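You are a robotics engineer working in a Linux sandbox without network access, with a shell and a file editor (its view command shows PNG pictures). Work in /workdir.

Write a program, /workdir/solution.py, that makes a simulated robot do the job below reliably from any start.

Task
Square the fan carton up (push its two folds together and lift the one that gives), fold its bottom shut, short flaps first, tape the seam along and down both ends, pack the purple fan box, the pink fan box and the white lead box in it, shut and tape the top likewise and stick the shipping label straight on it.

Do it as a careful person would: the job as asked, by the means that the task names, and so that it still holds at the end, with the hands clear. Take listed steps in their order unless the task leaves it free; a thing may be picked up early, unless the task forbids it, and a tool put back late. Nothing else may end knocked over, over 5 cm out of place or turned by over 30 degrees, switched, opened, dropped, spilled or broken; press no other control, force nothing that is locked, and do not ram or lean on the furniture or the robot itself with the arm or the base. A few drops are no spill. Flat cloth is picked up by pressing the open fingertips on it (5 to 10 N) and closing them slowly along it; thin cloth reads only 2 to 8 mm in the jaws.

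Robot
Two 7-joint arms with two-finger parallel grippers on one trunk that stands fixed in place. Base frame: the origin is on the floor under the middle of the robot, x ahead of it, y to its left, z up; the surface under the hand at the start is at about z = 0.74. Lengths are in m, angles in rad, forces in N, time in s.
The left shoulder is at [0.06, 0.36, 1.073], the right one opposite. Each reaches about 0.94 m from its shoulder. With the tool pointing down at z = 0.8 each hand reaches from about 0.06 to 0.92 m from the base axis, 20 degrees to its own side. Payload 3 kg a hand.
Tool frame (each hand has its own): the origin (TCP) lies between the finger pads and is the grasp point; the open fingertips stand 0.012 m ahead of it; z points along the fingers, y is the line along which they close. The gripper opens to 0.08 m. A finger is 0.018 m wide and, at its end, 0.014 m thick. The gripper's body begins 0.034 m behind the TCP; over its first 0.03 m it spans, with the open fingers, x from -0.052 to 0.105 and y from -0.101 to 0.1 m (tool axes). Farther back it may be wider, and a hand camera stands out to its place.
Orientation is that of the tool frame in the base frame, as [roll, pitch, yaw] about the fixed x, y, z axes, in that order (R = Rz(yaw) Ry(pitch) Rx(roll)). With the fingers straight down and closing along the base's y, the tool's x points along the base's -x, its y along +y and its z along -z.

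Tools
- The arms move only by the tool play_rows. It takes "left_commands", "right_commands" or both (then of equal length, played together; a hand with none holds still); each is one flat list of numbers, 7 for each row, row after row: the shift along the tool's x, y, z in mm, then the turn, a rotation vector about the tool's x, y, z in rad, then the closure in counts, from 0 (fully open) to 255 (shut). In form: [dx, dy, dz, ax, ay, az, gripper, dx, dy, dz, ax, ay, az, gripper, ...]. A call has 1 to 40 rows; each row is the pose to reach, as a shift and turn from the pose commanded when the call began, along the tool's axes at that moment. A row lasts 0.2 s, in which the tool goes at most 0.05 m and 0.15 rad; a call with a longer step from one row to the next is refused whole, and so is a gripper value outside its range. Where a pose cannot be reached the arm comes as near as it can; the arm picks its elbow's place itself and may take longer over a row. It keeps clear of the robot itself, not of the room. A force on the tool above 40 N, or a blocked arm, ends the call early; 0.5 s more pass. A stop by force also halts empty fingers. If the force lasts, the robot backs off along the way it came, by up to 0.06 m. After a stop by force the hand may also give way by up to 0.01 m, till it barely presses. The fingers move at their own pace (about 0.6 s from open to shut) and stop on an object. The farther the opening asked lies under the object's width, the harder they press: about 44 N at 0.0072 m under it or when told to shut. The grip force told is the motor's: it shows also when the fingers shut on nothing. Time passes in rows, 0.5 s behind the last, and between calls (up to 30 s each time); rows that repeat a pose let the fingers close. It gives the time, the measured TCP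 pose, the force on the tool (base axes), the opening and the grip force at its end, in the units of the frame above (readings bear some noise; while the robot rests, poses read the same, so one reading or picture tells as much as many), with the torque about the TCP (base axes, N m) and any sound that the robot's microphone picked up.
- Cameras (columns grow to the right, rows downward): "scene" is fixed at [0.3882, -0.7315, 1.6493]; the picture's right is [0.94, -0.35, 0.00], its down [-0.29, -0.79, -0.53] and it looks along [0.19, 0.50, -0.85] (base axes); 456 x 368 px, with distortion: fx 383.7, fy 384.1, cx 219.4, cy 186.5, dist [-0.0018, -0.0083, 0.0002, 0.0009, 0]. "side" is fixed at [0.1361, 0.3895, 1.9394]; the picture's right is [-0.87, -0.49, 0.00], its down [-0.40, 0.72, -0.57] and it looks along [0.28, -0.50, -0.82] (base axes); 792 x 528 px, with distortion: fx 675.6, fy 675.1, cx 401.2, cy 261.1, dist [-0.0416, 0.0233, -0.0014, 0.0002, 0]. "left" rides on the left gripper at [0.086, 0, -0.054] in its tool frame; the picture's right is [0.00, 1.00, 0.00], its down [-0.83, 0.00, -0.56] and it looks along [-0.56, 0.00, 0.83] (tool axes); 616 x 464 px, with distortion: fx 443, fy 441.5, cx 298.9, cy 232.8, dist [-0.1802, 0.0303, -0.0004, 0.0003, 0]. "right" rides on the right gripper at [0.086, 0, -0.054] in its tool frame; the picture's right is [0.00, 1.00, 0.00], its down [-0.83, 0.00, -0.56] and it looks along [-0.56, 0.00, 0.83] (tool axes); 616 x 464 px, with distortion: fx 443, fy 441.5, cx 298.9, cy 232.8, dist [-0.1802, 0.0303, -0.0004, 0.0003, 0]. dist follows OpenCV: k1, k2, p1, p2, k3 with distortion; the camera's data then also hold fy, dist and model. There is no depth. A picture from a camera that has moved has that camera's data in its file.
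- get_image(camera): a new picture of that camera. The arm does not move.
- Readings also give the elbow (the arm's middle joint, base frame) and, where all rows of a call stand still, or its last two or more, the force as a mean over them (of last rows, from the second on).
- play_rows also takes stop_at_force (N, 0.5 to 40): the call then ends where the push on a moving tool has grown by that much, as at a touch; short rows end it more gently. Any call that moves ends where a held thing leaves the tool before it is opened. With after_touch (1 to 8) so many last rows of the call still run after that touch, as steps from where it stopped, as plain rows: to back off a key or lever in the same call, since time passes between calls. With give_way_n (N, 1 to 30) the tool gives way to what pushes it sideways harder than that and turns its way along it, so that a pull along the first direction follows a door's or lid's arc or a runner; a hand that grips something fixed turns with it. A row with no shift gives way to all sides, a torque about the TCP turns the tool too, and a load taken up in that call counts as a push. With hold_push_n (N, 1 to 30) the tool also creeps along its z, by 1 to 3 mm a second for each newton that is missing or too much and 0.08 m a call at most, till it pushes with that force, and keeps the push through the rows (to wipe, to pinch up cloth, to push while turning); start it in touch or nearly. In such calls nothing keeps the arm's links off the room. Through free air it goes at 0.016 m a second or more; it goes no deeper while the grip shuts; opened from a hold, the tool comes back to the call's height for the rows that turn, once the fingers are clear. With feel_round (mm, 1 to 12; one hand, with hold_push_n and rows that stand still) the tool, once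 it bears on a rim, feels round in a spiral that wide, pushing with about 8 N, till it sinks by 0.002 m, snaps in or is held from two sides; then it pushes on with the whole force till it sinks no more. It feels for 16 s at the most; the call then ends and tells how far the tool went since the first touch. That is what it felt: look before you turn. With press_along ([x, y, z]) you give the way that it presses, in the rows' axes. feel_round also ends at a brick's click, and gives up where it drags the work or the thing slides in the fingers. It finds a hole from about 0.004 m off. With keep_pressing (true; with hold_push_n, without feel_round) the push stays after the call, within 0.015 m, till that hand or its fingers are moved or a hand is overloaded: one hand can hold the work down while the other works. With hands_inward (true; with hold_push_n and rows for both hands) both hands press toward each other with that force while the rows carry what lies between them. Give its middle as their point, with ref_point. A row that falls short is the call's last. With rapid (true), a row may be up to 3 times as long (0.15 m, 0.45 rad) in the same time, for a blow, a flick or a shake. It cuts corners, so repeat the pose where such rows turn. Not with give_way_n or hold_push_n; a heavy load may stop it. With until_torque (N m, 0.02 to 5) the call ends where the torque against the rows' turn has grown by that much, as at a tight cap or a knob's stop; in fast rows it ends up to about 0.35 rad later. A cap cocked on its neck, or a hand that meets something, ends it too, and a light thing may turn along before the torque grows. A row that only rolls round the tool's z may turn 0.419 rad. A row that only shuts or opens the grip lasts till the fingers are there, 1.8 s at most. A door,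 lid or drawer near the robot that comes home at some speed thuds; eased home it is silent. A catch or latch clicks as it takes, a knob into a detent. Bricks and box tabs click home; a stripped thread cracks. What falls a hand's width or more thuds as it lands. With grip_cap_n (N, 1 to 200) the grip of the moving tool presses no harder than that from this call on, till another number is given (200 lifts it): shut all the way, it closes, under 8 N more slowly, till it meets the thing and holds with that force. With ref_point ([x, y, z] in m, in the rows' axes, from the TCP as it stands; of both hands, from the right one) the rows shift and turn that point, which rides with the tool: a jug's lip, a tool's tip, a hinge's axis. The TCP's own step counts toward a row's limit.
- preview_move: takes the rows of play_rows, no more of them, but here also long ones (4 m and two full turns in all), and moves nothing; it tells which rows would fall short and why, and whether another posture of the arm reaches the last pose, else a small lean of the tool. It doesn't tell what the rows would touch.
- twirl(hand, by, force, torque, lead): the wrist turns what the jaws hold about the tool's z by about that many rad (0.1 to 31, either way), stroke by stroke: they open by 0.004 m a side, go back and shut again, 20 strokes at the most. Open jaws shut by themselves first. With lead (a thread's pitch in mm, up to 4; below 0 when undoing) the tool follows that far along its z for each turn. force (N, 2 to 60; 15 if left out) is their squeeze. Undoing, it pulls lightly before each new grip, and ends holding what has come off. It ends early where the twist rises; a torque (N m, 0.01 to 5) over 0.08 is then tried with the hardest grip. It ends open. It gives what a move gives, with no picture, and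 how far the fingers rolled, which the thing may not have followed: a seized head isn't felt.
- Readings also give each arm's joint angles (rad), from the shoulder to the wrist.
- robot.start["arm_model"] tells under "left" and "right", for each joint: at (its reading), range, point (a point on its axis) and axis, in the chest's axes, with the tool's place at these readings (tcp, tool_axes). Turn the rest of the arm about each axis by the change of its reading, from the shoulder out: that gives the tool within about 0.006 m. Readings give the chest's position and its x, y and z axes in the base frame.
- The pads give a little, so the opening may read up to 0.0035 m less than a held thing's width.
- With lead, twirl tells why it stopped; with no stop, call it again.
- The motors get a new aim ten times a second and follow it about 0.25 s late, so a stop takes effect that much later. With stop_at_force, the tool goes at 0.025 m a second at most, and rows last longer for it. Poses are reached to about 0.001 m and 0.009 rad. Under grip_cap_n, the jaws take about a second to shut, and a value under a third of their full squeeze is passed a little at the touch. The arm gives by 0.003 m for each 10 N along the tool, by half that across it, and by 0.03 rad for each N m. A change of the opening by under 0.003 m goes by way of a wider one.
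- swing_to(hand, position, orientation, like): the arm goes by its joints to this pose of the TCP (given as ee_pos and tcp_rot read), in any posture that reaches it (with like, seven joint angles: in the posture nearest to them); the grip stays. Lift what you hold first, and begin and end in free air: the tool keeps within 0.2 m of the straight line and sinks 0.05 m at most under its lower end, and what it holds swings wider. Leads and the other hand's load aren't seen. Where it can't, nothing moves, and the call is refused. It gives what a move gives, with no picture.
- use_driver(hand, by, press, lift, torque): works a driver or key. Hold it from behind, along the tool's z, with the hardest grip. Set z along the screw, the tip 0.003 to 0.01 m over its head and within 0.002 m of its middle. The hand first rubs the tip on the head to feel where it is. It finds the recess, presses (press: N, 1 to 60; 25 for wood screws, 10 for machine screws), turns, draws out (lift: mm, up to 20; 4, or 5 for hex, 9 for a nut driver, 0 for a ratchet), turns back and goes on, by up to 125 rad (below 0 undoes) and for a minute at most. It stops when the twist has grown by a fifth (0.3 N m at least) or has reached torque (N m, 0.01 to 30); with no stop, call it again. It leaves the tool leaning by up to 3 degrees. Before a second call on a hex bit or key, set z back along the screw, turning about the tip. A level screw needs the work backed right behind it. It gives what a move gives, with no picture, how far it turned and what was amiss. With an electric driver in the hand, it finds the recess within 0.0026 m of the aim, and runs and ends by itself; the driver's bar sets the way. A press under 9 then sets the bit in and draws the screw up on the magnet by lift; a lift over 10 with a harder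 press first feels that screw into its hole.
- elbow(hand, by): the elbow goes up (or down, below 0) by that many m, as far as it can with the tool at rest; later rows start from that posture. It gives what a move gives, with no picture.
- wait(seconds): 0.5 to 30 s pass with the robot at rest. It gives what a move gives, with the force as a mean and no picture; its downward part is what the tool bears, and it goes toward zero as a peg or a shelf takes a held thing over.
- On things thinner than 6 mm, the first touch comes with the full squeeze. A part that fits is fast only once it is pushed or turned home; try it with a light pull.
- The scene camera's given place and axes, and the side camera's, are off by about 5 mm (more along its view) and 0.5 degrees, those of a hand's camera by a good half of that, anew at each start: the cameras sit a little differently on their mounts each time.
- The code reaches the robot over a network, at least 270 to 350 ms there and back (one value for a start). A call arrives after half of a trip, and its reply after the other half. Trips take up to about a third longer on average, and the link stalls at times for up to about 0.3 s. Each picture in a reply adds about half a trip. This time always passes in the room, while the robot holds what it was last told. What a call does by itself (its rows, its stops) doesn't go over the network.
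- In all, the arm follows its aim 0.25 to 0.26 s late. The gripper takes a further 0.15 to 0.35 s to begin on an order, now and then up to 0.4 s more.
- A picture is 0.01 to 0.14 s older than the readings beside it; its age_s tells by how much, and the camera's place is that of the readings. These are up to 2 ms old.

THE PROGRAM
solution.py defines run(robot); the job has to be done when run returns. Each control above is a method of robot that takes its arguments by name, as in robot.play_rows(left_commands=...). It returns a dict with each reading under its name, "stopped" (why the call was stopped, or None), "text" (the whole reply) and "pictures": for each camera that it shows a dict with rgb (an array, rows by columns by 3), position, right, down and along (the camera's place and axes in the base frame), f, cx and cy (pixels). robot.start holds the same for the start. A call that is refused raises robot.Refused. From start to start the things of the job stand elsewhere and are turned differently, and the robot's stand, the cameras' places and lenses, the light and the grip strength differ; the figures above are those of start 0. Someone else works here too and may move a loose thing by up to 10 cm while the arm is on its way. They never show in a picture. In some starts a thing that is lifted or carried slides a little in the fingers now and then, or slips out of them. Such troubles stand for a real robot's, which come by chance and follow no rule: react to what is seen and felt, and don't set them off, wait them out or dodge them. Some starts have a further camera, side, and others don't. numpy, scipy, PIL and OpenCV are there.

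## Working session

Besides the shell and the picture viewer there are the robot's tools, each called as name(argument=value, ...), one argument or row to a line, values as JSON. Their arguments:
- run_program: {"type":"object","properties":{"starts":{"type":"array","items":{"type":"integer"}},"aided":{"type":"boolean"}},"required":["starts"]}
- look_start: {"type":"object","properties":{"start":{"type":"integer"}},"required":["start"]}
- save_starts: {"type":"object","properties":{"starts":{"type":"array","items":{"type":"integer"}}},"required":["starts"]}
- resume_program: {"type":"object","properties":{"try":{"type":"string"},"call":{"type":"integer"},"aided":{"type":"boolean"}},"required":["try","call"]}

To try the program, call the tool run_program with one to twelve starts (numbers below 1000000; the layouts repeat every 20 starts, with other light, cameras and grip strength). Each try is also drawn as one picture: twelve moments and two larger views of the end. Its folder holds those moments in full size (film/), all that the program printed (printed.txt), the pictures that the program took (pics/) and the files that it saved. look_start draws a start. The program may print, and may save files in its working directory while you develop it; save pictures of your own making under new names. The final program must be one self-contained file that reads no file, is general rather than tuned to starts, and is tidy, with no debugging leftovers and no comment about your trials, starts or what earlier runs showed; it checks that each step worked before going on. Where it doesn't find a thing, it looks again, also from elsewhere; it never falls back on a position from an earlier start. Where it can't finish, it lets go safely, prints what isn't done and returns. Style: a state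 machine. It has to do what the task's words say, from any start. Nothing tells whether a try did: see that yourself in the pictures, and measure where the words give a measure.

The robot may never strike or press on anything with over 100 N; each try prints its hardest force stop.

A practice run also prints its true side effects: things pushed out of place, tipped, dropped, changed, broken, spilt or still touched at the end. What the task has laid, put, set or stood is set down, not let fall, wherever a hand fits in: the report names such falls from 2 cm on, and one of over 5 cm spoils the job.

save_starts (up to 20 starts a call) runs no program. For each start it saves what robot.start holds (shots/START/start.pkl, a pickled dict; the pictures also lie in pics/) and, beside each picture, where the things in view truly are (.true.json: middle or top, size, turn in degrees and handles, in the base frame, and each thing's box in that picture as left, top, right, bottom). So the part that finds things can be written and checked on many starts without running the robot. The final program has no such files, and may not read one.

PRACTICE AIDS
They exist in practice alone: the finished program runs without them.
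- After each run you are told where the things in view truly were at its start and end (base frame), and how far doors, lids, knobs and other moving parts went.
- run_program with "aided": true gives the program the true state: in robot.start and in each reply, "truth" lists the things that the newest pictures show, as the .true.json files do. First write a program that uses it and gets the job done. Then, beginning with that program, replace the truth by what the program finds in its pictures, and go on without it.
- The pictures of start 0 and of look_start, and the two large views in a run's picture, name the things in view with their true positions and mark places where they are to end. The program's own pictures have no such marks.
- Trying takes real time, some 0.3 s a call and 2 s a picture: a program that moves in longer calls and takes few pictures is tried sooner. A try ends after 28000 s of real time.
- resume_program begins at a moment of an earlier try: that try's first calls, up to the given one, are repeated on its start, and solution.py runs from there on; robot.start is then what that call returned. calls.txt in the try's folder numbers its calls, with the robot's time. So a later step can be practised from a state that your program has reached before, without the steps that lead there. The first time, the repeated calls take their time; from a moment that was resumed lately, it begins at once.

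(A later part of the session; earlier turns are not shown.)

```bash
cd /workdir && cat job.py
```

```text
# ---------------------------------------------------------------------------
# The job
# ---------------------------------------------------------------------------

TAPE_DOWN = 0.051               # how far the tape goes down each end
FIRST_LEAN = -7                 # the gun leans ahead: at first so little that its frame clears the carton's edge,
TOP_LEAN = -15                  # then by this much,
END_LEANS = (-66, -60, -54, -48)    # on the last wall as far as the arm allows, for the jaws bear little twist,
CUT_LEAN = -35                  # and at last so little that its blade meets that wall
LABEL_OFFSET = 0.049            # from the seam to the label's middle
BOX_END = {'purple': -1, 'pink': 1, 'white': 0}  # where each box goes: far end, near end, middle
ROOMY = 0.475                   # from the right shoulder to the carton's middle
CLAMP_ROOM = [(-0.02, -0.1), (0.02, -0.1), (-0.02, -0.19), (0.02, -0.19)]   # what the left hand needs to set it down,
ROLLER_ROOM = [(-0.12, 0), (-0.15, -0.03), (-0.15, 0.03)]       # what the gun needs beside the far wall,
POKING_ROOM = [(-0.12, -0.08), (-0.195, -0.075), (-0.205, -0.10), (-0.195, -0.12)]     # and the left hand if it pokes there
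CLAMP_HEIGHT = 0.018            # from the clamping fingertips to the carton's open end
BOX_SQUEEZE = 20                # newtons; the boxes do not bear the full grip
SQUARING = 'square the carton up'
TRIES = 4                       # how often a state is entered for one step of the job
AFTER_FAILURE = {'make_room': 'survey', 'stand_up': 'check_standing', 'square': 'check_standing', 'fold_short': 'check_standing', 'fold_long': 'check_standing',
                 'start_tape': 'fetch_gun', 'run_tape': 'fetch_gun', 'end_tape': 'fetch_gun', 'return_gun': 'check_tape',
                 'turn_over': 'check_turned', 'face_feeder': 'check_label', 'pack': 'check_box', 'label': 'check_label'}     # any other is tried again


def chain(stages):
    return [p for stage in stages.values() for p in stage]


def together(*stages):
    """Paths for both hands, from lists of (left, right) poses."""
    return dict(zip(HANDS, map(list, zip(*[pair for stage in stages for pair in stage]))))


def fingertip_on(point, normal, turn, half_span=FINGER_THICKNESS):
    """The pose in which the fingertips just touch a plane, right over a point of it."""
    standoff = FINGER_WIDTH / 2 * abs(normal @ turn[:, 0]) + half_span * abs(normal @ turn[:, 1])
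    return pose(point + normal * standoff, turn, at=(0, 0, TIP))


def flap_face(hinge, inward, angle, radius):
    """A point on the outer face of a flap that is folded in by `angle`, and that face's normal."""
    normal = sin(angle) * Z - cos(angle) * inward
    return hinge + radius * (sin(angle) * inward + cos(angle) * Z) + normal * CARD / 2, normal


def raking(hinge, inward, angle, radius, turn):
    """An open, upright hand that straddles a flap, with the edge of its outer pad on it."""
    outer = -np.sign(turn[:, 1] @ inward) * WIDE_OPEN / 2
    return pose(flap_face(hinge, inward, angle, radius)[0], turn, at=(0, outer, TIP))


def clamping(middle, direction, roll, pitch, up, gap):
    """Open fingertips on both long walls, rolled about the line between them, the wrists raised by `pitch`."""
    across, poses = heading(direction + 90), []
    for sign in (-1, 1):
        flat = pose(middle + Z * up + sign * across * (OUTER_WIDTH + gap), rotation(across, roll) @ axes(-sign * across, -Z), (0, 0, TIP))
        edge = flat[:3, 3] + flat[:3, 2] * TIP + Z * FINGER_WIDTH / 2
        poses.append(turned(flat, np.cross(sign * across, Z), pitch, edge))
    return poses


def require(condition, complaint):
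    if not condition:
        raise Trouble(complaint)


class Job:
    """Each state is a method that does one step, checks it, and returns the next state."""

    def __init__(self, robot):
        self.hands = Hands(robot)
        self.eyes = Eyes(robot, self.hands)
        self.to_do = [SQUARING, 'shut and tape the bottom', *('pack the %s box' % name for name in BOXES),
                      'shut and tape the top', 'stick the label on']
        self.to_pack = list(BOXES)
        self.carton = self.gun_home = None
        self.gun_grip, self.handle_widths, self.end_lean, self.weight = GUN_GRIP, None, None, None
        self.holding_down = False   # whether the left hand keeps the flaps shut
        self.put_down = None        # how to be rid of what the hands carry

    # ----- finding things and room -----

    def survey(self):
        self.eyes.survey()
        if self.gun_home is None:
            self.gun_home = self.eyes.places['gun']
        return self.make_room

    def find_carton(self, guess, flaps=OPEN):
        found, _ = self.eyes.carton(guess, flaps)
        require(found, 'the carton is not standing as it should')
        self.carton = found

    def footprints(self, *names):
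        """Points round these things, or else round all that stands on the table beside the carton."""
        return np.vstack([rim_points(BULK[name], self.eyes.places[name]) for name in names or ('gun', 'label', *self.to_pack)])

    def places_along(self, rim, direction, corner, nearest, wished, farthest, leftmost=-0.12):
        """Places for the carton in a row from the middle to the right, at an x that suits the table."""
        x = np.clip(wished, self.eyes.edge + nearest, self.eyes.edge + farthest)
        return [Carton(x, y, direction(x, y), corner, rim) for y in np.arange(leftmost, -0.42, -0.005)]

    def station(self, rim):
        """A free place where both arms can fold and tape. The seam points at the right shoulder, or past it."""
        others, shoulder = self.footprints(), self.hands.arms['right'].shoulder

        def direction(x, y):
            way = shoulder[:2] - (x, y)
            return bearing(way) % 360 + np.interp(norm(way), [ROOMY - 1e-6, ROOMY, 0.51, 0.62], [16, 7, 0, -13])

        def merit(carton):
            x, y, _ = carton.middle
            distance = min(norm(shoulder[:2] - (x, max(y, shoulder[1]))), ROOMY)
            areas = [None] if rim > RIM_UPRIGHT else [None, ROLLER_ROOM, POKING_ROOM][:2 + (distance < ROOMY)]
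            room = min(carton.room(others, spots) for spots in areas)
            return min(room, 0.02), distance, x, -abs(y - np.interp(x, [0.42, 0.52], [-0.04, -0.14]))

        reaches = np.arange(0.228 if self.to_pack else 0.178, 0.13, -0.014)
        carton = max((option for reach in reaches for option in self.places_along(rim, direction, 90, 0.135, 0.54, reach, -0.04)), key=merit)
        self.hands.home['right'] = (0.48, min(-0.46, carton.middle[1] - 0.30), 1.38)
        return carton

    def packers(self, carton, name):
        """The hands that can pick this box up beside the carton and reach into it."""
        place = self.eyes.places[name]
        if carton.room(rim_points([block(0.08, 0.204, 0), block(0.26, 0.03, 0)], place)) < 0.015:
            return []
        return [hand for hand in HANDS if all(norm(p[:2] - self.hands.arms[hand].shoulder[:2]) < 0.77 for p in (place, carton.middle))]

    def packing_place(self):
        """A free place in line with the table, from which as many of the next boxes as can be are packed."""
        c, tall = self.carton, self.footprints('label', *(name for name in self.to_pack if BOX_END[name]))
        others = self.footprints() if self.to_pack else np.vstack([self.footprints(), self.label_way()])

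        def merit(goal):
            if c.rim == goal.rim:
                room = min(c.towards(goal, share).room(tall) for share in (0.3, 0.5, 0.7))
            else:
                room = goal.room(tall, CLAMP_ROOM)
            return min(goal.room(others), room + 0.018, 0.03), *[bool(self.packers(goal, name)) for name in self.to_pack]

        return max(self.places_along(RIM_UPRIGHT, lambda x, y: 180, 90, 0.13, 0.46, 0.21), key=merit)

    def close_in(self, name, paths_of, clear_of=()):
        """Bring hands to a thing, looking on the way whether it is still there.

        `paths_of(place)` gives each hand's path: where it looks from, where it waits close by, and what follows.
        """
        hands, eyes = self.hands, self.eyes
        doubted, confirmed = np.full(3, np.inf), False
        for _ in range(6):
            last = eyes.places[name]
            paths = paths_of(last)
            hands.prepare(clear_of, **paths)
            if not eyes.spot(name, eyes.shoot(*paths), last, 0.13, 40, 0.8) and not confirmed:
                eyes.search(name, list(paths)[-1])
                confirmed = alike(eyes.places[name], last, 0.008, 3)
            elif alike(eyes.places[name], last, 0.025, 8):
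                paths = paths_of(eyes.places[name])
                hands.move(**{hand: path[1] for hand, path in paths.items()}, speed=0.15)
                if eyes.unmoved(name, eyes.shoot(*paths)) or alike(eyes.places[name], doubted, 0.004, 2):
                    return paths
                doubted, confirmed = eyes.places[name], False
                hands.move(**{hand: path[0] for hand, path in paths.items()})
        raise Trouble('cannot get to: %s' % name)

    def room_wanted(self, sign, *names):
        """How much nearer than they should be these things are to the flat carton's left (-1) or right (1) fold."""
        x, y, direction = self.eyes.places['flat']
        out, along = ((self.footprints(*names) - (x, y)) @ np.column_stack([heading(direction), heading(direction + 90)])[:2]).T
        return (np.interp(abs(along), [0.11, 0.12, 0.16, 0.17], [0.031, 0.012, 0.012, -1]) + FLAT_HALF - sign * out).max()

    def make_room(self):
        """Make room for the fingers beside both folds: shift the gun and slide the carton to the right."""
        hands, places = self.hands, self.eyes.places
        right = heading(places['flat'][2])
        slide = self.room_wanted(-1, 'label', *BOXES)
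        slide = slide + 0.004 if slide > 0.003 else 0
        shift = slide + self.room_wanted(1, 'gun')
        if shift > 0.003:
            self.take_gun()
            self.put_gun(places['gun'] + right * (shift + 0.006))
        if slide:
            def path_of(place):
                press = pose(lying(place)[:3, 3] + Z * 0.009, axes(-Z, right), (0, 0, TIP))
                return {'right': [shifted(press, Z * 0.36), shifted(press, Z * 0.2), press]}

            hands.opening['right'] = WIDE_OPEN
            hands.move(right=shifted(self.close_in('flat', path_of)['right'][-1], Z * 0.012))
            require(hands.touch(3, right=-Z * 0.02), 'the flat carton was not felt')
            hands.bear(5, 0.008, right=-Z)
            hands.shift(right=right * slide, speed=0.02, dwell=1)
            hands.shift(right=Z * 0.05)
            places['flat'] = places['flat'] + right * slide
        return self.stand_up

    # ----- squaring up -----

    def standing_up(self, place, push=0.0115, hold=0.003):
        """Both hands' poses in each stage of opening the flat carton and standing it on its top flaps.

        Each hand aims past its fold: by `push` to make the carton give, and by `hold` to carry it.
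        """
        right = heading(place[2])
        foot = lying(place)[:3, 3] + right * (LENGTH - FLAT_HALF)

        def folds(corner, squeeze):
            """Where the folds are, and how the hands lean, when the carton is opened by `corner` on its lowest edge."""
            front = np.degrees(np.arctan2(WIDTH * sin(corner), LENGTH + WIDTH * cos(corner)))
            front *= np.interp(corner, [24, 70], [0, 1])
            end = corner - front
            margin = 0.002 * sin(corner / 2) - squeeze
            left_fold = foot - right * (LENGTH * cos(front) + margin + np.interp(corner, [24, 50], [0.0015, 0]))
            right_fold = foot + right * (WIDTH * cos(end) + margin)
            return (left_fold + Z * (LENGTH * sin(front) + 0.003), np.interp(end, [24, 45, 80], [-16, 5, 50]),
                    right_fold + Z * (WIDTH * sin(end) + np.interp(corner, [24, 90], [-0.002, 0.002])), front - 12)

        def grips(left_fold, left_lean, right_fold, right_lean):
            edge = (-FINGER_WIDTH / 2, 0, TIP)
            return (pose(left_fold, leaning(-right, left_lean, -right), edge),
                    pose(right_fold, leaning(right, right_lean, right), edge))

        def opened(*stages):
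            return [grips(*folds(*stage)) for stage in stages]

        beside = opened((2, -0.008))
        left_fold, left_lean, right_fold, right_lean = folds(135, hold)
        levelled = [grips(left_fold + Z * 0.07 * s, left_lean + (90 - left_lean) * s,
                          right_fold + Z * 0.07 * s, right_lean + (90 - right_lean) * s) for s in (0.25, 0.5, 0.75, 1)]
        axle = (left_fold + right_fold) / 2 + Z * 0.07
        carry = (self.carton.middle - axle) * [1, 1, 0]
        swivel = wrap(self.carton.direction + 47 - place[2])
        rolled = [[shifted(turned(turned(p, right, -90 * s, axle), Z, swivel * s, axle), carry * s) for p in levelled[-1]]
                  for s in np.linspace(0, 1, 7)[1:]]
        return dict(above=[[shifted(p, Z * height) for p in beside[0]] for height in (0.26, 0.10)],
                    beside=beside,
                    pushed=opened((2, push)),
                    started=opened((4, push), (7, push), (12, push - 0.001), (17, push - 0.0025), (24, push - 0.005), (30, 0.004)),
                    raised=opened((36, 0.002), *[(corner, 0) for corner in np.linspace(42, 132, 16)], (135, hold)),
                    levelled=levelled,
                    rolled=rolled,
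                    lowered=[[shifted(p, Z * (TABLE + 0.16 - axle[2])) for p in rolled[-1]]])

    def stand_up(self):
        hands = self.hands
        across = heading(-92)
        others = np.vstack([self.footprints(), self.footprints('label', 'purple', 'pink') + across[:2] * 0.12])
        options = self.places_along(RIM_UPSIDE_DOWN, lambda x, y: 221, 115, 0.13, 0.52, 0.18)
        self.carton = max(options, key=lambda option: min(option.room(others), 0.035))
        hands.opening.update(left=0.04, right=0.04)
        self.close_in('flat', lambda place: together(*self.standing_up(place).values()))
        place, push, hold = self.eyes.places['flat'], 0.0115, 0.003
        inward = dict(left=heading(place[2]), right=-heading(place[2]))

        def play(stage, **options):
            hands.move(**together(self.standing_up(place, push, hold)[stage]), **options)

        play('beside', speed=0.06)
        play('pushed', speed=0.02, dwell=3)
        push += hands.bear(32, 0.008, **inward)
        play('started', speed=0.025)
        play('raised', speed=0.06, dwell=3)
        hold += hands.bear(7, 0.006, **inward)
        self.put_down = self.lower_carton
        play('levelled', speed=0.06, spin=0.4)
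        play('rolled', speed=0.08, spin=0.4)
        play('lowered', speed=0.06)
        hands.touch(2, left=-Z * 0.016, right=-Z * 0.016)
        self.put_down = None
        hands.shift(left=-across * 0.035 + Z * 0.01, right=across * 0.035 + Z * 0.01, speed=0.025)
< truncated lines 273-515 >
...04)
        require(self.rips(), 'the tape did not take')
        c = self.carton
        self.carton = Carton(*c.point(wall + OUTER_LENGTH + ROLLER, 0, 0)[:2], c.direction, c.corner, c.rim)
        return self.run_tape

    def run_tape(self):
        """Roll the tape along the seam; half way, the left hand steps aside."""
        hands = self.hands

        def roll(depth, *stages):
            for along, lean in stages:
                hands.move(right=self.gun_pose(along, ROLLER - depth, lean), speed=0.04, spin=0.3, dwell=2)
                depth += hands.bear(8, 0.025, lambda: hands.force('right')[2] - self.weight, right=-Z)
            return depth

        hands.move(right=[self.gun_pose(-OUTER_LENGTH - ROLLER + 0.007, 0, TOP_LEAN),
                          self.gun_pose(-OUTER_LENGTH - ROLLER + 0.010, 0.012, TOP_LEAN)], speed=0.03)
        sunk = roll(0, (-OUTER_LENGTH + 0.008, TOP_LEAN), (-0.07, TOP_LEAN), (-0.03, TOP_LEAN))
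        require(self.rips() > 3, 'the tape did not follow the seam')
        if self.holding_down:
            aside = self.holds()[-1]
            hands.move(left=[shifted(hands.aim['left'], Z * 0.03), shifted(aside, Z * 0.03), aside], dwell=2)
            hands.bear(14, 0.012, left=-Z)
        roll(sunk, (0.05, -18), (OUTER_LENGTH - 0.008, -28))
        return self.end_tape

    def end_tape(self):
        """Roll the tape down the near wall and cut it."""
        hands, lean = self.hands, self.end_lean
        off_wall = OUTER_LENGTH + ROLLER + 0.007
        hands.move(right=[self.gun_pose(OUTER_LENGTH + 0.014, 0.011, -38), self.gun_pose(off_wall, -0.003, lean)], speed=0.03, spin=0.3)
        hands.heard.clear()
        for firmness in (1, 1.4, 1.8):
            wall = self.feel_wall(off_wall, -0.012, lean)
            self.roll_on_wall(wall, (-0.012, lean, 0.006 * firmness), (-0.032, lean, 0.008 * firmness), (-TAPE_DOWN, lean, 0.01 * firmness))
            if self.rips() > 1:
                break
            hands.move(right=self.gun_pose(off_wall, -TAPE_DOWN, lean), speed=0.04)
        self.roll_on_wall(wall, (-TAPE_DOWN, CUT_LEAN, 0.004))
        hands.move(right=self.tape_path(lean)[-4:-1], speed=0.06, spin=0.4)
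        require('snap' in hands.heard, 'the tape was not cut')
        if self.holding_down:
            hands.move(left=[shifted(hands.aim['left'], Z * 0.04), self.holds()[0]])
            self.holding_down = False
        hands.park('left')
        return self.return_gun

    def return_gun(self):
        self.put_gun(self.gun_home)
        return self.check_tape

    def check_tape(self):
        self.find_carton(self.carton, SHUT)
        if not self.eyes.taped(self.carton):
            return self.fetch_gun
        self.to_do.pop(0)
        return self.turn_over if self.to_pack else self.face_feeder

    # ----- turning over -----

    def carry_clamped(self, goal, holds):
        """Clamp the shut carton, take it through these holds (middle, direction, roll, pitch) and set it down at the goal."""
        hands = self.hands
        approach = [clamping(*holds[0], up, 0.015) for up in (0.13, 0)]
        carried = [clamping(*hold, 0, -0.004) for hold in holds[:-1]] + [clamping(*holds[-1], 0.008, -0.004)]
        released = [clamping(*holds[-1], up, gap) for up, gap in ((0, 0.012), (0.03, 0.03), (0.16, 0.05))]

        hands.opening.update(left=WIDE_OPEN, right=WIDE_OPEN)
        hands.prepare(**together(approach, carried, released))
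        hands.move(**together(approach), speed=0.12)
        hands.move(*carried[0], speed=0.025, dwell=2)
        across = heading(holds[0][1] + 90)
        require((hands.force('right') - hands.force('left')) @ across > 6, 'the carton is not clamped')
        self.put_down = self.lower_carton
        hands.move(**together(carried), speed=0.07, spin=0.45)
        hands.touch(3, left=-Z * 0.016, right=-Z * 0.016)
        self.put_down, self.carton = None, goal
        hands.move(**together(released), speed=0.08)

    def turn_over(self):
        c, goal = self.carton, self.packing_place()
        start, end = c.point(0, 0, CLAMP_HEIGHT - WALL), goal.point(0, 0, -CLAMP_HEIGHT)
        aloft = np.array([*end[:2], TABLE + 0.225])
        lifted = [(start + (aloft - start) * [s, s, 1], c.direction + (goal.direction - c.direction) * s, 0, 45 * (1 - s * s))
                  for s in np.linspace(0, 1, 11)]
        rolled = [(aloft, goal.direction, roll, 0) for roll in np.linspace(0, -180, 13)[1:]]
        lowered = [(aloft + (end - aloft) * s, goal.direction, -180, 31 * min(1, 2 * s)) for s in np.linspace(0, 1, 7)[1:]]
        self.carry_clamped(goal, [lifted[0], *lifted, *rolled, *lowered])
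        return self.check_turned

    def check_turned(self):
        upright = self.carton.rim == RIM_UPRIGHT
        self.find_carton(self.carton, OPEN if upright else SHUT)
        return self.pack if upright else self.turn_over

    # ----- packing -----

    def packing(self, name, place, flip, camera):
        """The stages of putting a box in the carton, across it, with the camera to the left (-1) or right (1).

        The hand only fits in the middle. From there a fan box is shoved towards its end: by rolling the open hand,
        then with shut fingers behind it, and at last by opening them.
        """
        c, towards = self.carton, BOX_END[name]
        length, width, height = BOXES[name]
        grip = height - (0.022 if towards else 0.011)
        hold = (min(0.02, length / 5), 0, TIP)
        floor, tallest = CARD / 2 - WALL, BOXES['pink'][2]
        pick = pose(lying(place)[:3, 3] + Z * grip, axes(-Z, heading(place[2] + flip)), hold)

        def carried(along, up):
            return pose(c.point(along * towards, 0, up), axes(-Z, camera * c.side), hold)

        def inside(along, up, roll, pad=0):
            """The fingertips, or the pad this far behind their middle, over the boxes' tops; the wrist rolled back."""
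            turn = rotation(np.cross(c.end, Z), towards * roll) @ leaning(-camera * c.side, 10, camera * c.side)
            behind = -towards * np.sign(turn[:, 1] @ c.end) * pad
            return pose(c.point(along * towards, 0, floor + tallest + up), turn, (0, behind, TIP))

        over, rest = carried(0, FLAP + 0.025 + grip), floor + max(grip, tallest - 0.043)
        stages = dict(reach=[pick @ pose((0.07, 0, -0.25)), shifted(pick, Z * 0.055)],
                      pick=[pick],
                      carry=[shifted(pick, Z * (over[2, 3] - pick[2, 3])), over],
                      lower=[carried(0, rest + 0.02)])
        if towards:
            pad = width / 2 + 0.005
            stages.update(shove=[inside(-pad, -0.016, 0, pad), inside(0.011, -0.013, 19, pad), inside(0.007, 0.012, 17, pad),
                                 inside(0, 0.014, 0)],
                          behind=[inside(-0.019, 0.008, -10)],
                          push=[inside(-0.019, -0.016, -10), inside(0.011, -0.016, 0)],
                          leave=[inside(0, -0.010, 0), carried(0, floor + tallest + 0.03), over])
        else:
            stages.update(leave=[over])
        return stages

    def pack(self):
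        hands, name = self.hands, self.to_pack[0]
        width = BOXES[name][1]

        def put_back():
            if hands.gap(hand) > width / 2:
                high, above = stages['carry'][hand][0], stages['reach'][hand][-1]
                hands.move(**{hand: [shifted(hands.aim[hand], Z * (high - hands.aim[hand])[2, 3]), high, above]}, speed=0.1)
                hands.touch(3, **{hand: -Z * 0.06})

        def path_of(place, flip, camera):
            return chain(self.packing(name, place, flip, camera))

        if not self.packers(self.carton, name):
            self.carry_carton(self.packing_place())
        ways = [(hand, flip, camera) for hand in self.packers(self.carton, name) or HANDS for flip in (0, 180) for camera in (-1, 1)]
        hand, flip, camera = min(ways, key=lambda way: hands.strain(way[0], path_of(self.eyes.places[name], *way[1:])))
        hands.park(other(hand))
        hands.opening[hand] = width + 0.02
        self.close_in(name, lambda place: {hand: path_of(place, flip, camera)})
        stages = {key: {hand: stage} for key, stage in self.packing(name, self.eyes.places[name], flip, camera).items()}
        hands.move(**stages['pick'], speed=0.05)
        hands.grip(**{hand: 0}, squeeze=BOX_SQUEEZE)
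        require(hands.holds(hand, width), 'the %s box was missed' % name)
        self.put_down = put_back
        hands.move(**stages['carry'], speed=0.15)
        require(not hands.move(**stages['lower'], speed=0.025, stop_at_force=8), 'the %s box does not go in' % name)
        hands.touch(3, **{hand: -Z * (0.028 if BOX_END[name] else 0.022)})
        self.put_down = None
        hands.grip(**{hand: width + 0.01})
        if BOX_END[name]:
            hands.move(**stages['shove'], speed=0.03, spin=0.3)
            hands.grip(**{hand: 0})
            hands.move(**stages['behind'], speed=0.04, dwell=2)
            require(not hands.touch(4, **{hand: -Z * 0.024}), 'the %s box was not shoved aside' % name)
            hands.move(**stages['push'], speed=0.03, spin=0.3)
            hands.grip(**{hand: 0.04})
            hands.grip(**{hand: 0.072})
            hands.grip(**{hand: 0.03})
        hands.move(**stages['leave'], speed=0.1)
        return self.check_box

    def check_box(self):
        name = self.to_pack[0]
        self.find_carton(self.carton)
        if self.eyes.inside(self.carton, name, BOX_END[name]):
            self.to_pack.pop(0)
            self.to_do.pop(0)
        return self.pack if self.to_pack else self.square

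    # ----- labelling -----

    def face_feeder(self):
        """Move the carton where it is out of the way to the label, and where both hands have room at its near end."""
        c, goal = self.carton, self.packing_place()
        if c.direction > 205 or c.room(self.label_way()) < 0.02:
            way = [c.towards(goal, share) for share in (0, *np.linspace(0, 1, 7), 1)]
            self.carry_clamped(goal, [(on.point(0, 0, -CLAMP_HEIGHT), on.direction, 0, 50) for on in way])
            self.find_carton(goal, SHUT)
        return self.label

    def label_way(self):
        return rim_points([LABEL_WAY], self.eyes.places['label'])

    def labelling(self, place, skew):
        """The stages in which the left hand peels the label off by its free end and lays it on a long flap, far end first."""
        c, free_end = self.carton, heading(place[2])

        def pinching(point, behind, pitch):
            """The fingertips on this point of a label that slopes down ahead, at an angle of `skew` to its length."""
            in_line = axes(-behind * cos(pitch) - Z * sin(pitch), np.cross(behind, Z))
            return pose(point, in_line @ rotation(Y, skew), (0, 0, TIP))

        def laying(angle, pitch, up=0):
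            return pinching(c.point(-0.049 + 0.096 * cos(angle), -LABEL_OFFSET, LID + 0.096 * sin(angle) + up), c.end, pitch)

        pinch = pinching(lying(place)[:3, 3] + free_end * (LABEL_LENGTH / 2 - 0.015) + Z * (FEEDER_HEIGHT + 0.003), free_end, 36)
        laid = laying(19, 46)
        return dict(reach=[shifted(pinch @ pose(-Z * 0.10), Z * 0.13), shifted(pinch, free_end * 0.04 + Z * 0.05)],
                    pinch=[shifted(pinch, free_end * 0.035), pinch],
                    peel=[shifted(pinch, Z * 0.105 - free_end * 0.037), shifted(pinch, Z * 0.17 - free_end * 0.02)],
                    carry=[laying(49, 36, 0.07), laying(49, 36, 0.01)],
                    lay=[laying(49, 36, 0.002), laying(40, 38), laying(30, 42), laid],
                    leave=[shifted(laid, c.end * 0.045), shifted(laid, c.end * 0.05 + Z * 0.06), shifted(laid, Z * 0.08 - c.side * 0.15)])

    def label(self):
        hands, eyes, c = self.hands, self.eyes, self.carton
        away = unit(c.side * 1.4 - c.end)
        dabs = [fingertip_on(c.point(along, -LABEL_OFFSET, LID + 0.008), Z, leaning(away, 26, away))
                for along in np.linspace(-0.044, 0.046, 6)]
        hands.opening.update(left=0.032, right=0)
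        skew = min((0, 15, 30), key=lambda skew: hands.strain('left', chain(self.labelling(eyes.places['label'], skew))) + skew / 100)
        hands.park('right')
        self.close_in('label', lambda place: {'left': chain(self.labelling(place, skew))}, clear_of=dabs)
        stages = self.labelling(eyes.places['label'], skew)
        hands.move(left=stages['pinch'], speed=0.05)
        hands.grip(left=0.010)
        hands.shift(left=Z * 0.010, speed=0.04)
        hands.grip(left=0)
        hands.move(left=stages['peel'], speed=0.04)
        hands.go_home('right')
        hands.move(left=stages['carry'], speed=0.12)
        hands.move(left=stages['lay'], speed=0.03)
        hands.prepare(right=[shifted(dabs[0], c.side * 0.12 + Z * 0.06), *dabs])
        for dab in dabs:
            hands.move(right=dab, speed=0.08)
            require(hands.touch(6, right=-Z * 0.018), 'the lid was not felt')
            hands.bear(12, 0.008, right=-Z)
            if dab is dabs[0]:
                hands.grip(left=0.024)
                hands.move(left=stages['leave'], speed=0.04)
                hands.go_home('left')
            hands.move(right=dab, speed=0.04)
        hands.shift(right=Z * 0.08)
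        return self.check_label

    def check_label(self):
        self.find_carton(self.carton, SHUT)
        askew = self.eyes.label_on(self.carton, -LABEL_OFFSET)
        if askew is None:
            return self.face_feeder
        self.to_do = ['straighten the label'] if abs(askew) > 8 else []
        return None

    # ----- after a failure -----

    def let_go(self):
        """Set down what is carried, and take the hands up and away; but not one that keeps the flaps shut."""
        hands = self.hands
        free = ['right'] if self.holding_down else HANDS
        hands.settle(*free)
        if self.put_down:
            self.put_down()
        self.put_down, hands.arms['right'].overhang = None, CAMERA
        hands.grip(**{hand: min(hands.gap(hand) + 0.016, WIDE_OPEN) for hand in free})
        hands.retreat(*free)


def attempt(action):
    """What the action returns, and whether it ran to its end."""
    try:
        return action(), True
    except Exception as trouble:
        print('  %s failed: %s' % (action.__name__, trouble))
        return None, False


def run(robot):
    job = Job(robot)
    state, entered = job.survey, Counter()
    while state and entered[state, job.to_do[0]] < TRIES:
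        print(state.__name__)
        entered[state, job.to_do[0]] += 1
        following, worked = attempt(state)
        if not worked and any(attempt(job.let_go)[1] for _ in range(TRIES)):
            following = getattr(job, AFTER_FAILURE.get(state.__name__, state.__name__))
        state = following
    if job.to_do:
        job.holding_down = False
        attempt(job.let_go)
    print('Not done: %s.' % '; '.join(job.to_do) if job.to_do else 'All done.')
```

```bash
cd /workdir && sed -n 270,520p job.py
```

```text
        hands.touch(2, left=-Z * 0.016, right=-Z * 0.016)
        self.put_down = None
        hands.shift(left=-across * 0.035 + Z * 0.01, right=across * 0.035 + Z * 0.01, speed=0.025)
        hands.shift(left=-across * 0.04 + Z * 0.03, right=across * 0.04 + Z * 0.03, speed=0.04)
        hands.shift(left=-across * 0.03 + Z * 0.1, right=across * 0.03 + Z * 0.1)
        return self.check_standing

    def check_standing(self):
        eyes = self.eyes
        found, flaps = eyes.carton(self.carton, OPEN, *SPRUNG)
        if self.to_do[0] == SQUARING and (not found or eyes.spot('flat', eyes.latest, eyes.places['flat'], 0.15, 40, 0.8)):
            return self.survey
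        require(found, 'the carton is not standing as it should')
        self.carton = found
        if flaps is OPEN or self.to_do[0] == SQUARING:
            return self.square
        self.hands.go_home('right')
        return self.fold_long

    def lower_carton(self):
        drop = min(self.hands.aim[hand][2, 3] for hand in HANDS) - TABLE - 0.03
        self.hands.touch(3, **{hand: -Z * max(drop, 0.001) for hand in HANDS})

    def carry_carton(self, goal):
        """Pinch both long flaps of the open carton, and set it down square at another place."""
        hands, start = self.hands, self.carton
        nearer = np.interp(goal.middle[0], [0.5, 0.64], [0, 0.02])

        def pinches(share, lift):
            c = start.towards(goal, share)
            return [pose(c.point(along, across, LONG_HINGE + FLAP - 0.025 + lift), axes(-Z, c.end), (0, 0, TIP))
                    for along, across in ((nearer - 0.088, -HALF_WIDTH), (nearer + 0.088, HALF_WIDTH))]

        way = [pinches(share, 0.01) for share in np.linspace(0, 1, 7)]
        hands.opening.update(left=0.05, right=0.05)
        hands.prepare(**together([pinches(0, 0.05), pinches(0, 0)], way, [pinches(1, 0)]))
        hands.move(*pinches(0, 0), speed=0.1)
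        hands.grip(left=0, right=0)
        require(all(hands.holds(hand, CARD) for hand in HANDS), 'the flaps were missed')
        self.put_down = self.lower_carton
        hands.move(**together(way), speed=0.08, spin=0.35, dwell=3)
        hands.move(*pinches(1, 0), speed=0.04)
        self.put_down, self.carton = None, goal
        hands.grip(left=0.04, right=0.04)
        hands.shift(left=Z * 0.04, right=Z * 0.04)
        self.find_carton(goal)

    def square(self):
        goal = self.station(self.carton.rim)
        for _ in range(3):
            self.carry_carton(goal)
            if abs(self.carton.corner - 90) < 3:
                break
        require(abs(self.carton.corner - 90) < 6, 'the carton is not square')
        self.to_do = [step for step in self.to_do if step != SQUARING]
        return self.fold_short

    # ----- folding -----

    def fold_short(self):
        """The left hand pokes one short flap in; the right one rakes the other in, and ends holding both down."""
        hands, c = self.hands, self.carton
        end = -c.end if wrap(c.direction - bearing(hands.arms['right'].shoulder - c.middle)) > 11.5 else c.end

        def poking(angle, away=0):
            """The hand lies over the carton's corner, its narrow side up."""
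            radius, aslant = (np.interp(angle, [0, 90], ends) for ends in ((0.045, 0.027), (45, 37)))
            point, normal = flap_face(c.point(0, -0.03, 0) + end * HALF_LENGTH, -end, angle, radius)
            turn = leaning(end * cos(aslant) - c.side * sin(aslant), 64, -end * sin(aslant) - c.side * cos(aslant))
            return fingertip_on(point + normal * away, normal, turn)

        hinge = c.point(0, 0.021, 0) - end * HALF_LENGTH
        anchor = turned(pose(hinge + Z * 0.076, axes(-Z, -c.side), (0, 0, TIP)), np.cross(Z, end), 14, hinge)
        poke = [poking(0, 0.02), *map(poking, (0, 15, 30, 45, 60, 75, 85, 92))]
        rake = [raking(hinge, end, angle, 0.074, leaning(end, np.interp(angle, [0, 60], [14, 0]), -c.side))
                for angle in (0, 15, 30, 45, 60, 75, 88, 98)]
        leant = turned(rake[-1], c.end, -32, c.point(0, 0.021 + FINGER_WIDTH / 2, 0))
        drawn_back = shifted(poke[-1], Z * 0.02 + end * 0.04)
        drawn_back = [drawn_back, shifted(drawn_back, Z * 0.12 - c.side * 0.05)]

        hands.opening.update(left=0, right=WIDE_OPEN)
        hands.prepare(left=[shifted(poke[0], Z * 0.08 - c.side * 0.06), *poke, *poke[-1:] * len(rake), *drawn_back],
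                      right=[anchor @ pose(-Z * 0.05), *[anchor] * len(poke), *rake, leant])
        hands.move(right=anchor, speed=0.1)
        hands.grip(right=0)
        require(hands.holds('right', CARD), 'a short flap was missed')
        hands.move(left=poke[0])
        hands.move(left=poke, speed=0.05)
        hands.grip(right=WIDE_OPEN)
        hands.move(right=rake, speed=0.07)
        hands.move(left=drawn_back, right=leant, speed=0.1)
        return self.fold_long

    def fold_long(self):
        """Fold the long flaps over the short ones; the left hand ends holding them all down."""
        hands, c = self.hands, self.carton

        def poking(angle, away=0):
            point, normal = flap_face(c.point(0.088, -HALF_WIDTH, LONG_HINGE), c.side, angle, 0.068)
            return fingertip_on(point + normal * away, normal, leaning(-c.side, 38, -c.side))

        poke = [shifted(poking(0, 0.02), Z * 0.09), poking(0, 0.02), *map(poking, range(0, 91, 15))]
        lean = np.interp(norm((c.middle - hands.arms['right'].shoulder)[:2]), [0.52, 0.64], [24, 0])
        hinge = c.point(-0.094, HALF_WIDTH, LONG_HINGE + FINGER_WIDTH / 2 * sin(lean))
        rake = [raking(hinge, -c.side, angle, np.interp(angle, [0, 45, 90], [0.075, 0.07, HALF_WIDTH - 0.04]), leaning(-c.end, lean, c.end))
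                for angle in (0, 15, 30, 45, 60, 75, 85, 90)]
        rake[:0] = [shifted(rake[0], c.side * 0.03 + Z * up) for up in (0.05, 0)]
        beside, straddle, aside = self.holds()
        lifted = [shifted(poke[-1], Z * 0.03), shifted(straddle, Z * 0.03)]

        hands.opening.update(left=0, right=WIDE_OPEN)
        hands.prepare(left=poke, later=[*lifted, straddle, aside, beside], clear_of=rake[-1:] + self.tape_path(END_LEANS[-1])[1:-1])
        hands.move(left=poke[1], speed=0.12)
        hands.move(left=poke[1:], speed=0.06)
        if hands.aim['right'][2, 3] < c.point(0, 0, FLAP)[2]:
            drawn_out = shifted(hands.aim['right'], Z * 0.022 + c.side * 0.018)
            hands.move(right=[drawn_out, shifted(drawn_out, Z * 0.113 + c.side * 0.012)], speed=0.1)
        hands.prepare(right=rake, clear_of=[*lifted, straddle])
        hands.move(right=rake[1], speed=0.15)
        hands.move(right=rake[1:], speed=0.07)
        hands.shift(right=-Z * 0.002, speed=0.02)
        hands.move(left=lifted)
        hands.grip(left=WIDE_OPEN)
        hands.move(left=shifted(straddle, -Z * 0.002), speed=0.04, dwell=2)
        hands.shift(right=Z * 0.05 + c.side * 0.01, dwell=2)
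        hands.bear(13, 0.012, left=-Z)
        hands.shift(right=Z * 0.05 + c.side * 0.12)
        self.carton = self.eyes.seam(c)
        self.holding_down = True
        return self.fetch_gun

    def holds(self):
        """The left hand beside the carton; its open fingertips on both long flaps; on the left one, off the tape's way."""
        c = self.carton
        straddle, aside = (fingertip_on(c.point(along, across, LID), Z, leaning(side, lean, side), 0.054) for along, across, side, lean
                           in ((0.06, 0.007, heading(c.direction - 60), 30), (0.03, -0.07, -c.side, 22)))
        return shifted(aside, Z * 0.08 - c.side * 0.06), straddle, aside

    # ----- taping -----

    @staticmethod
    def gun_path(place):
        grip = lying(place) @ pose(ROLLER_FROM_ROLL) @ GUN_GRIP
        return {'right': [grip @ pose((0.03, 0, -0.26)), shifted(grip, Z * 0.07), grip]}

    def take_gun(self):
        hands = self.hands
        hands.opening['right'] = 0.056
        grip = self.close_in('gun', self.gun_path)['right'][-1]
        hands.move(right=grip, speed=0.06)
        hands.grip(right=0)
        require(hands.holds('right', HANDLE_WIDTH), 'the tape gun was missed')
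        self.put_down, self.handle_widths = self.withdraw_gun, self.eyes.handle_widths()
        hands.shift(right=Z * 0.08, speed=0.06)
        hands.arms['right'].overhang = HANDLE_END

    def put_gun(self, place):
        hands = self.hands
        _, above, grip = self.gun_path(place)['right']
        if norm(step_between(hands.aim['right'], above)[0]) > 0.1:
            hands.move(right=self.gun_aloft(), speed=0.15, spin=0.5)
            hands.prepare(right=[above, grip])
        hands.move(right=[above, shifted(grip, Z * 0.02)], speed=0.1)
        hands.touch(5, right=-Z * 0.03)
        hands.grip(right=0.052)
        self.put_down, self.eyes.places['gun'] = None, place
        hands.arms['right'].overhang = CAMERA
        hands.shift(right=Z * 0.08)

    def withdraw_gun(self):
        """Take the gun off whatever it touches and put it back, if it is still in the hand."""
        hands = self.hands
        if hands.gap('right') > HANDLE_WIDTH / 2:
            hands.shift(right=np.clip(hands.force('right') * 0.003, -0.012, 0.012) * [1, 1, 0] + Z * 0.005, speed=0.04)
            hands.shift(right=Z * 0.1, speed=0.08)
            self.put_gun(self.gun_home)

    def fetch_gun(self):
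        self.take_gun()
        return self.start_tape

    def gun_pose(self, along, up, lean):
        """The tool, when the roller is at this place on the seam and the handle leans back by `lean`."""
        c = self.carton
        return pose(c.point(along, 0, LID + up), rotation(c.side, -lean) @ axes(c.side, -Z)) @ self.gun_grip

    def gun_aloft(self):
        """The tool at home, with the gun hanging down from it and the handle's end clear of the forearm."""
        side = heading(min(self.carton.direction, 195) + 90)
        return pose(self.hands.home['right'], rotation(side, -TOP_LEAN) @ axes(side, -Z) @ GUN_GRIP[:3, :3], WRIST)

    def tape_path(self, end_lean):
        out = OUTER_LENGTH + ROLLER
        stages = ((-out - 0.010, 0.04, TOP_LEAN), (-out - 0.010, -TAPE_DOWN, FIRST_LEAN), (-out, 0, TOP_LEAN),
                  (-0.03, ROLLER, TOP_LEAN), (OUTER_LENGTH, ROLLER, -30), (out, -0.012, end_lean), (out, -TAPE_DOWN, end_lean),
                  (out + 0.02, -0.045, CUT_LEAN), (out + 0.025, -0.02, -30), (out + 0.03, 0.06, -10))
        return [self.gun_aloft(), *(self.gun_pose(*stage) for stage in stages), self.gun_aloft()]

    def feel_wall(self, along, up, lean):
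        """Bring the roller from this place against an end wall. Tells where along the seam it then is."""
        hands = self.hands
        inward = -np.sign(along) * self.carton.end
        hands.move(right=self.gun_pose(along, up, lean), speed=0.06, spin=0.3, dwell=3)
        lever = np.cross(self.carton.point(along, 0, LID + up) - hands.aim['right'][:3, 3], -inward)
        idle, stiffness = hands.torque('right'), GRIP_STIFFNESS / (lever @ lever)
        gone = hands.bear(2, 0.028, lambda: (hands.torque('right') - idle) @ lever / (lever @ lever), stiffness, right=inward)
        return along - np.sign(along) * (gone - 2 / stiffness)

    def roll_on_wall(self, along, *stages):
        """Roll through these heights and leans, with the wrist twisted as if the wall were so much farther inward.

        The jaws give beyond some torque, which keeps the push even.
        """
        for up, lean, beyond in stages:
            tool = self.gun_pose(along - np.sign(along) * 0.002, up, lean)
            lever = np.cross(self.carton.point(along, 0, LID + up) - tool[:3, 3], -np.sign(along) * self.carton.end)
            self.hands.move(right=turned(tool, lever, np.degrees(beyond / norm(lever)), tool[:3, 3]), speed=0.025, spin=0.2, dwell=2)

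    def rips(self):
        """How often the tape has been heard coming off the roll, once in every 3 cm, since it last snapped."""
        return ' '.join(self.hands.heard).split('snap')[-1].count('rip')

    def start_tape(self):
        """Stick the tape's end on the far wall and roll it up to the edge."""
        hands = self.hands
        self.gun_grip = GUN_GRIP
        self.end_lean = min(END_LEANS, key=lambda lean: hands.plan(right=self.tape_path(lean))['right'][2] + lean / 12)
        path = self.tape_path(self.end_lean)
        hands.move(right=path[0], speed=0.1, spin=0.4)
        hands.prepare(right=path)
        hands.move(right=path[1], dwell=2)
        pivot = handle_pivot(self.handle_widths, self.eyes.handle_widths())
        require(abs(pivot) < 8, 'the tape gun has slid in the fingers')
        self.gun_grip = GUN_GRIP @ pose(turn=rotation(Y, -pivot * (pivot > 1.1)))
        if self.holding_down:
            hands.bear(13, 0.012, left=-Z)
        hands.move(right=self.tape_path(self.end_lean)[1:3], speed=0.08, dwell=3)
        self.weight = hands.force('right')[2]
        for firmness in (1, 1.4, 1.8):
            hands.heard.clear()
            wall = self.feel_wall(-OUTER_LENGTH - ROLLER - 0.008, -TAPE_DOWN, FIRST_LEAN)
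            self.roll_on_wall(wall, (-TAPE_DOWN, FIRST_LEAN, 0.007 * firmness), (-0.034, -10, 0.009 * firmness),
                              (-0.012, TOP_LEAN, 0.011 * firmness))
            if self.rips() > 1:
                break
            hands.move(right=self.gun_pose(wall - 0.012, -0.012, TOP_LEAN), speed=0.04)
        require(self.rips(), 'the tape did not take')
        c = self.carton
        self.carton = Carton(*c.point(wall + OUTER_LENGTH + ROLLER, 0, 0)[:2], c.direction, c.corner, c.rim)
        return self.run_tape
```

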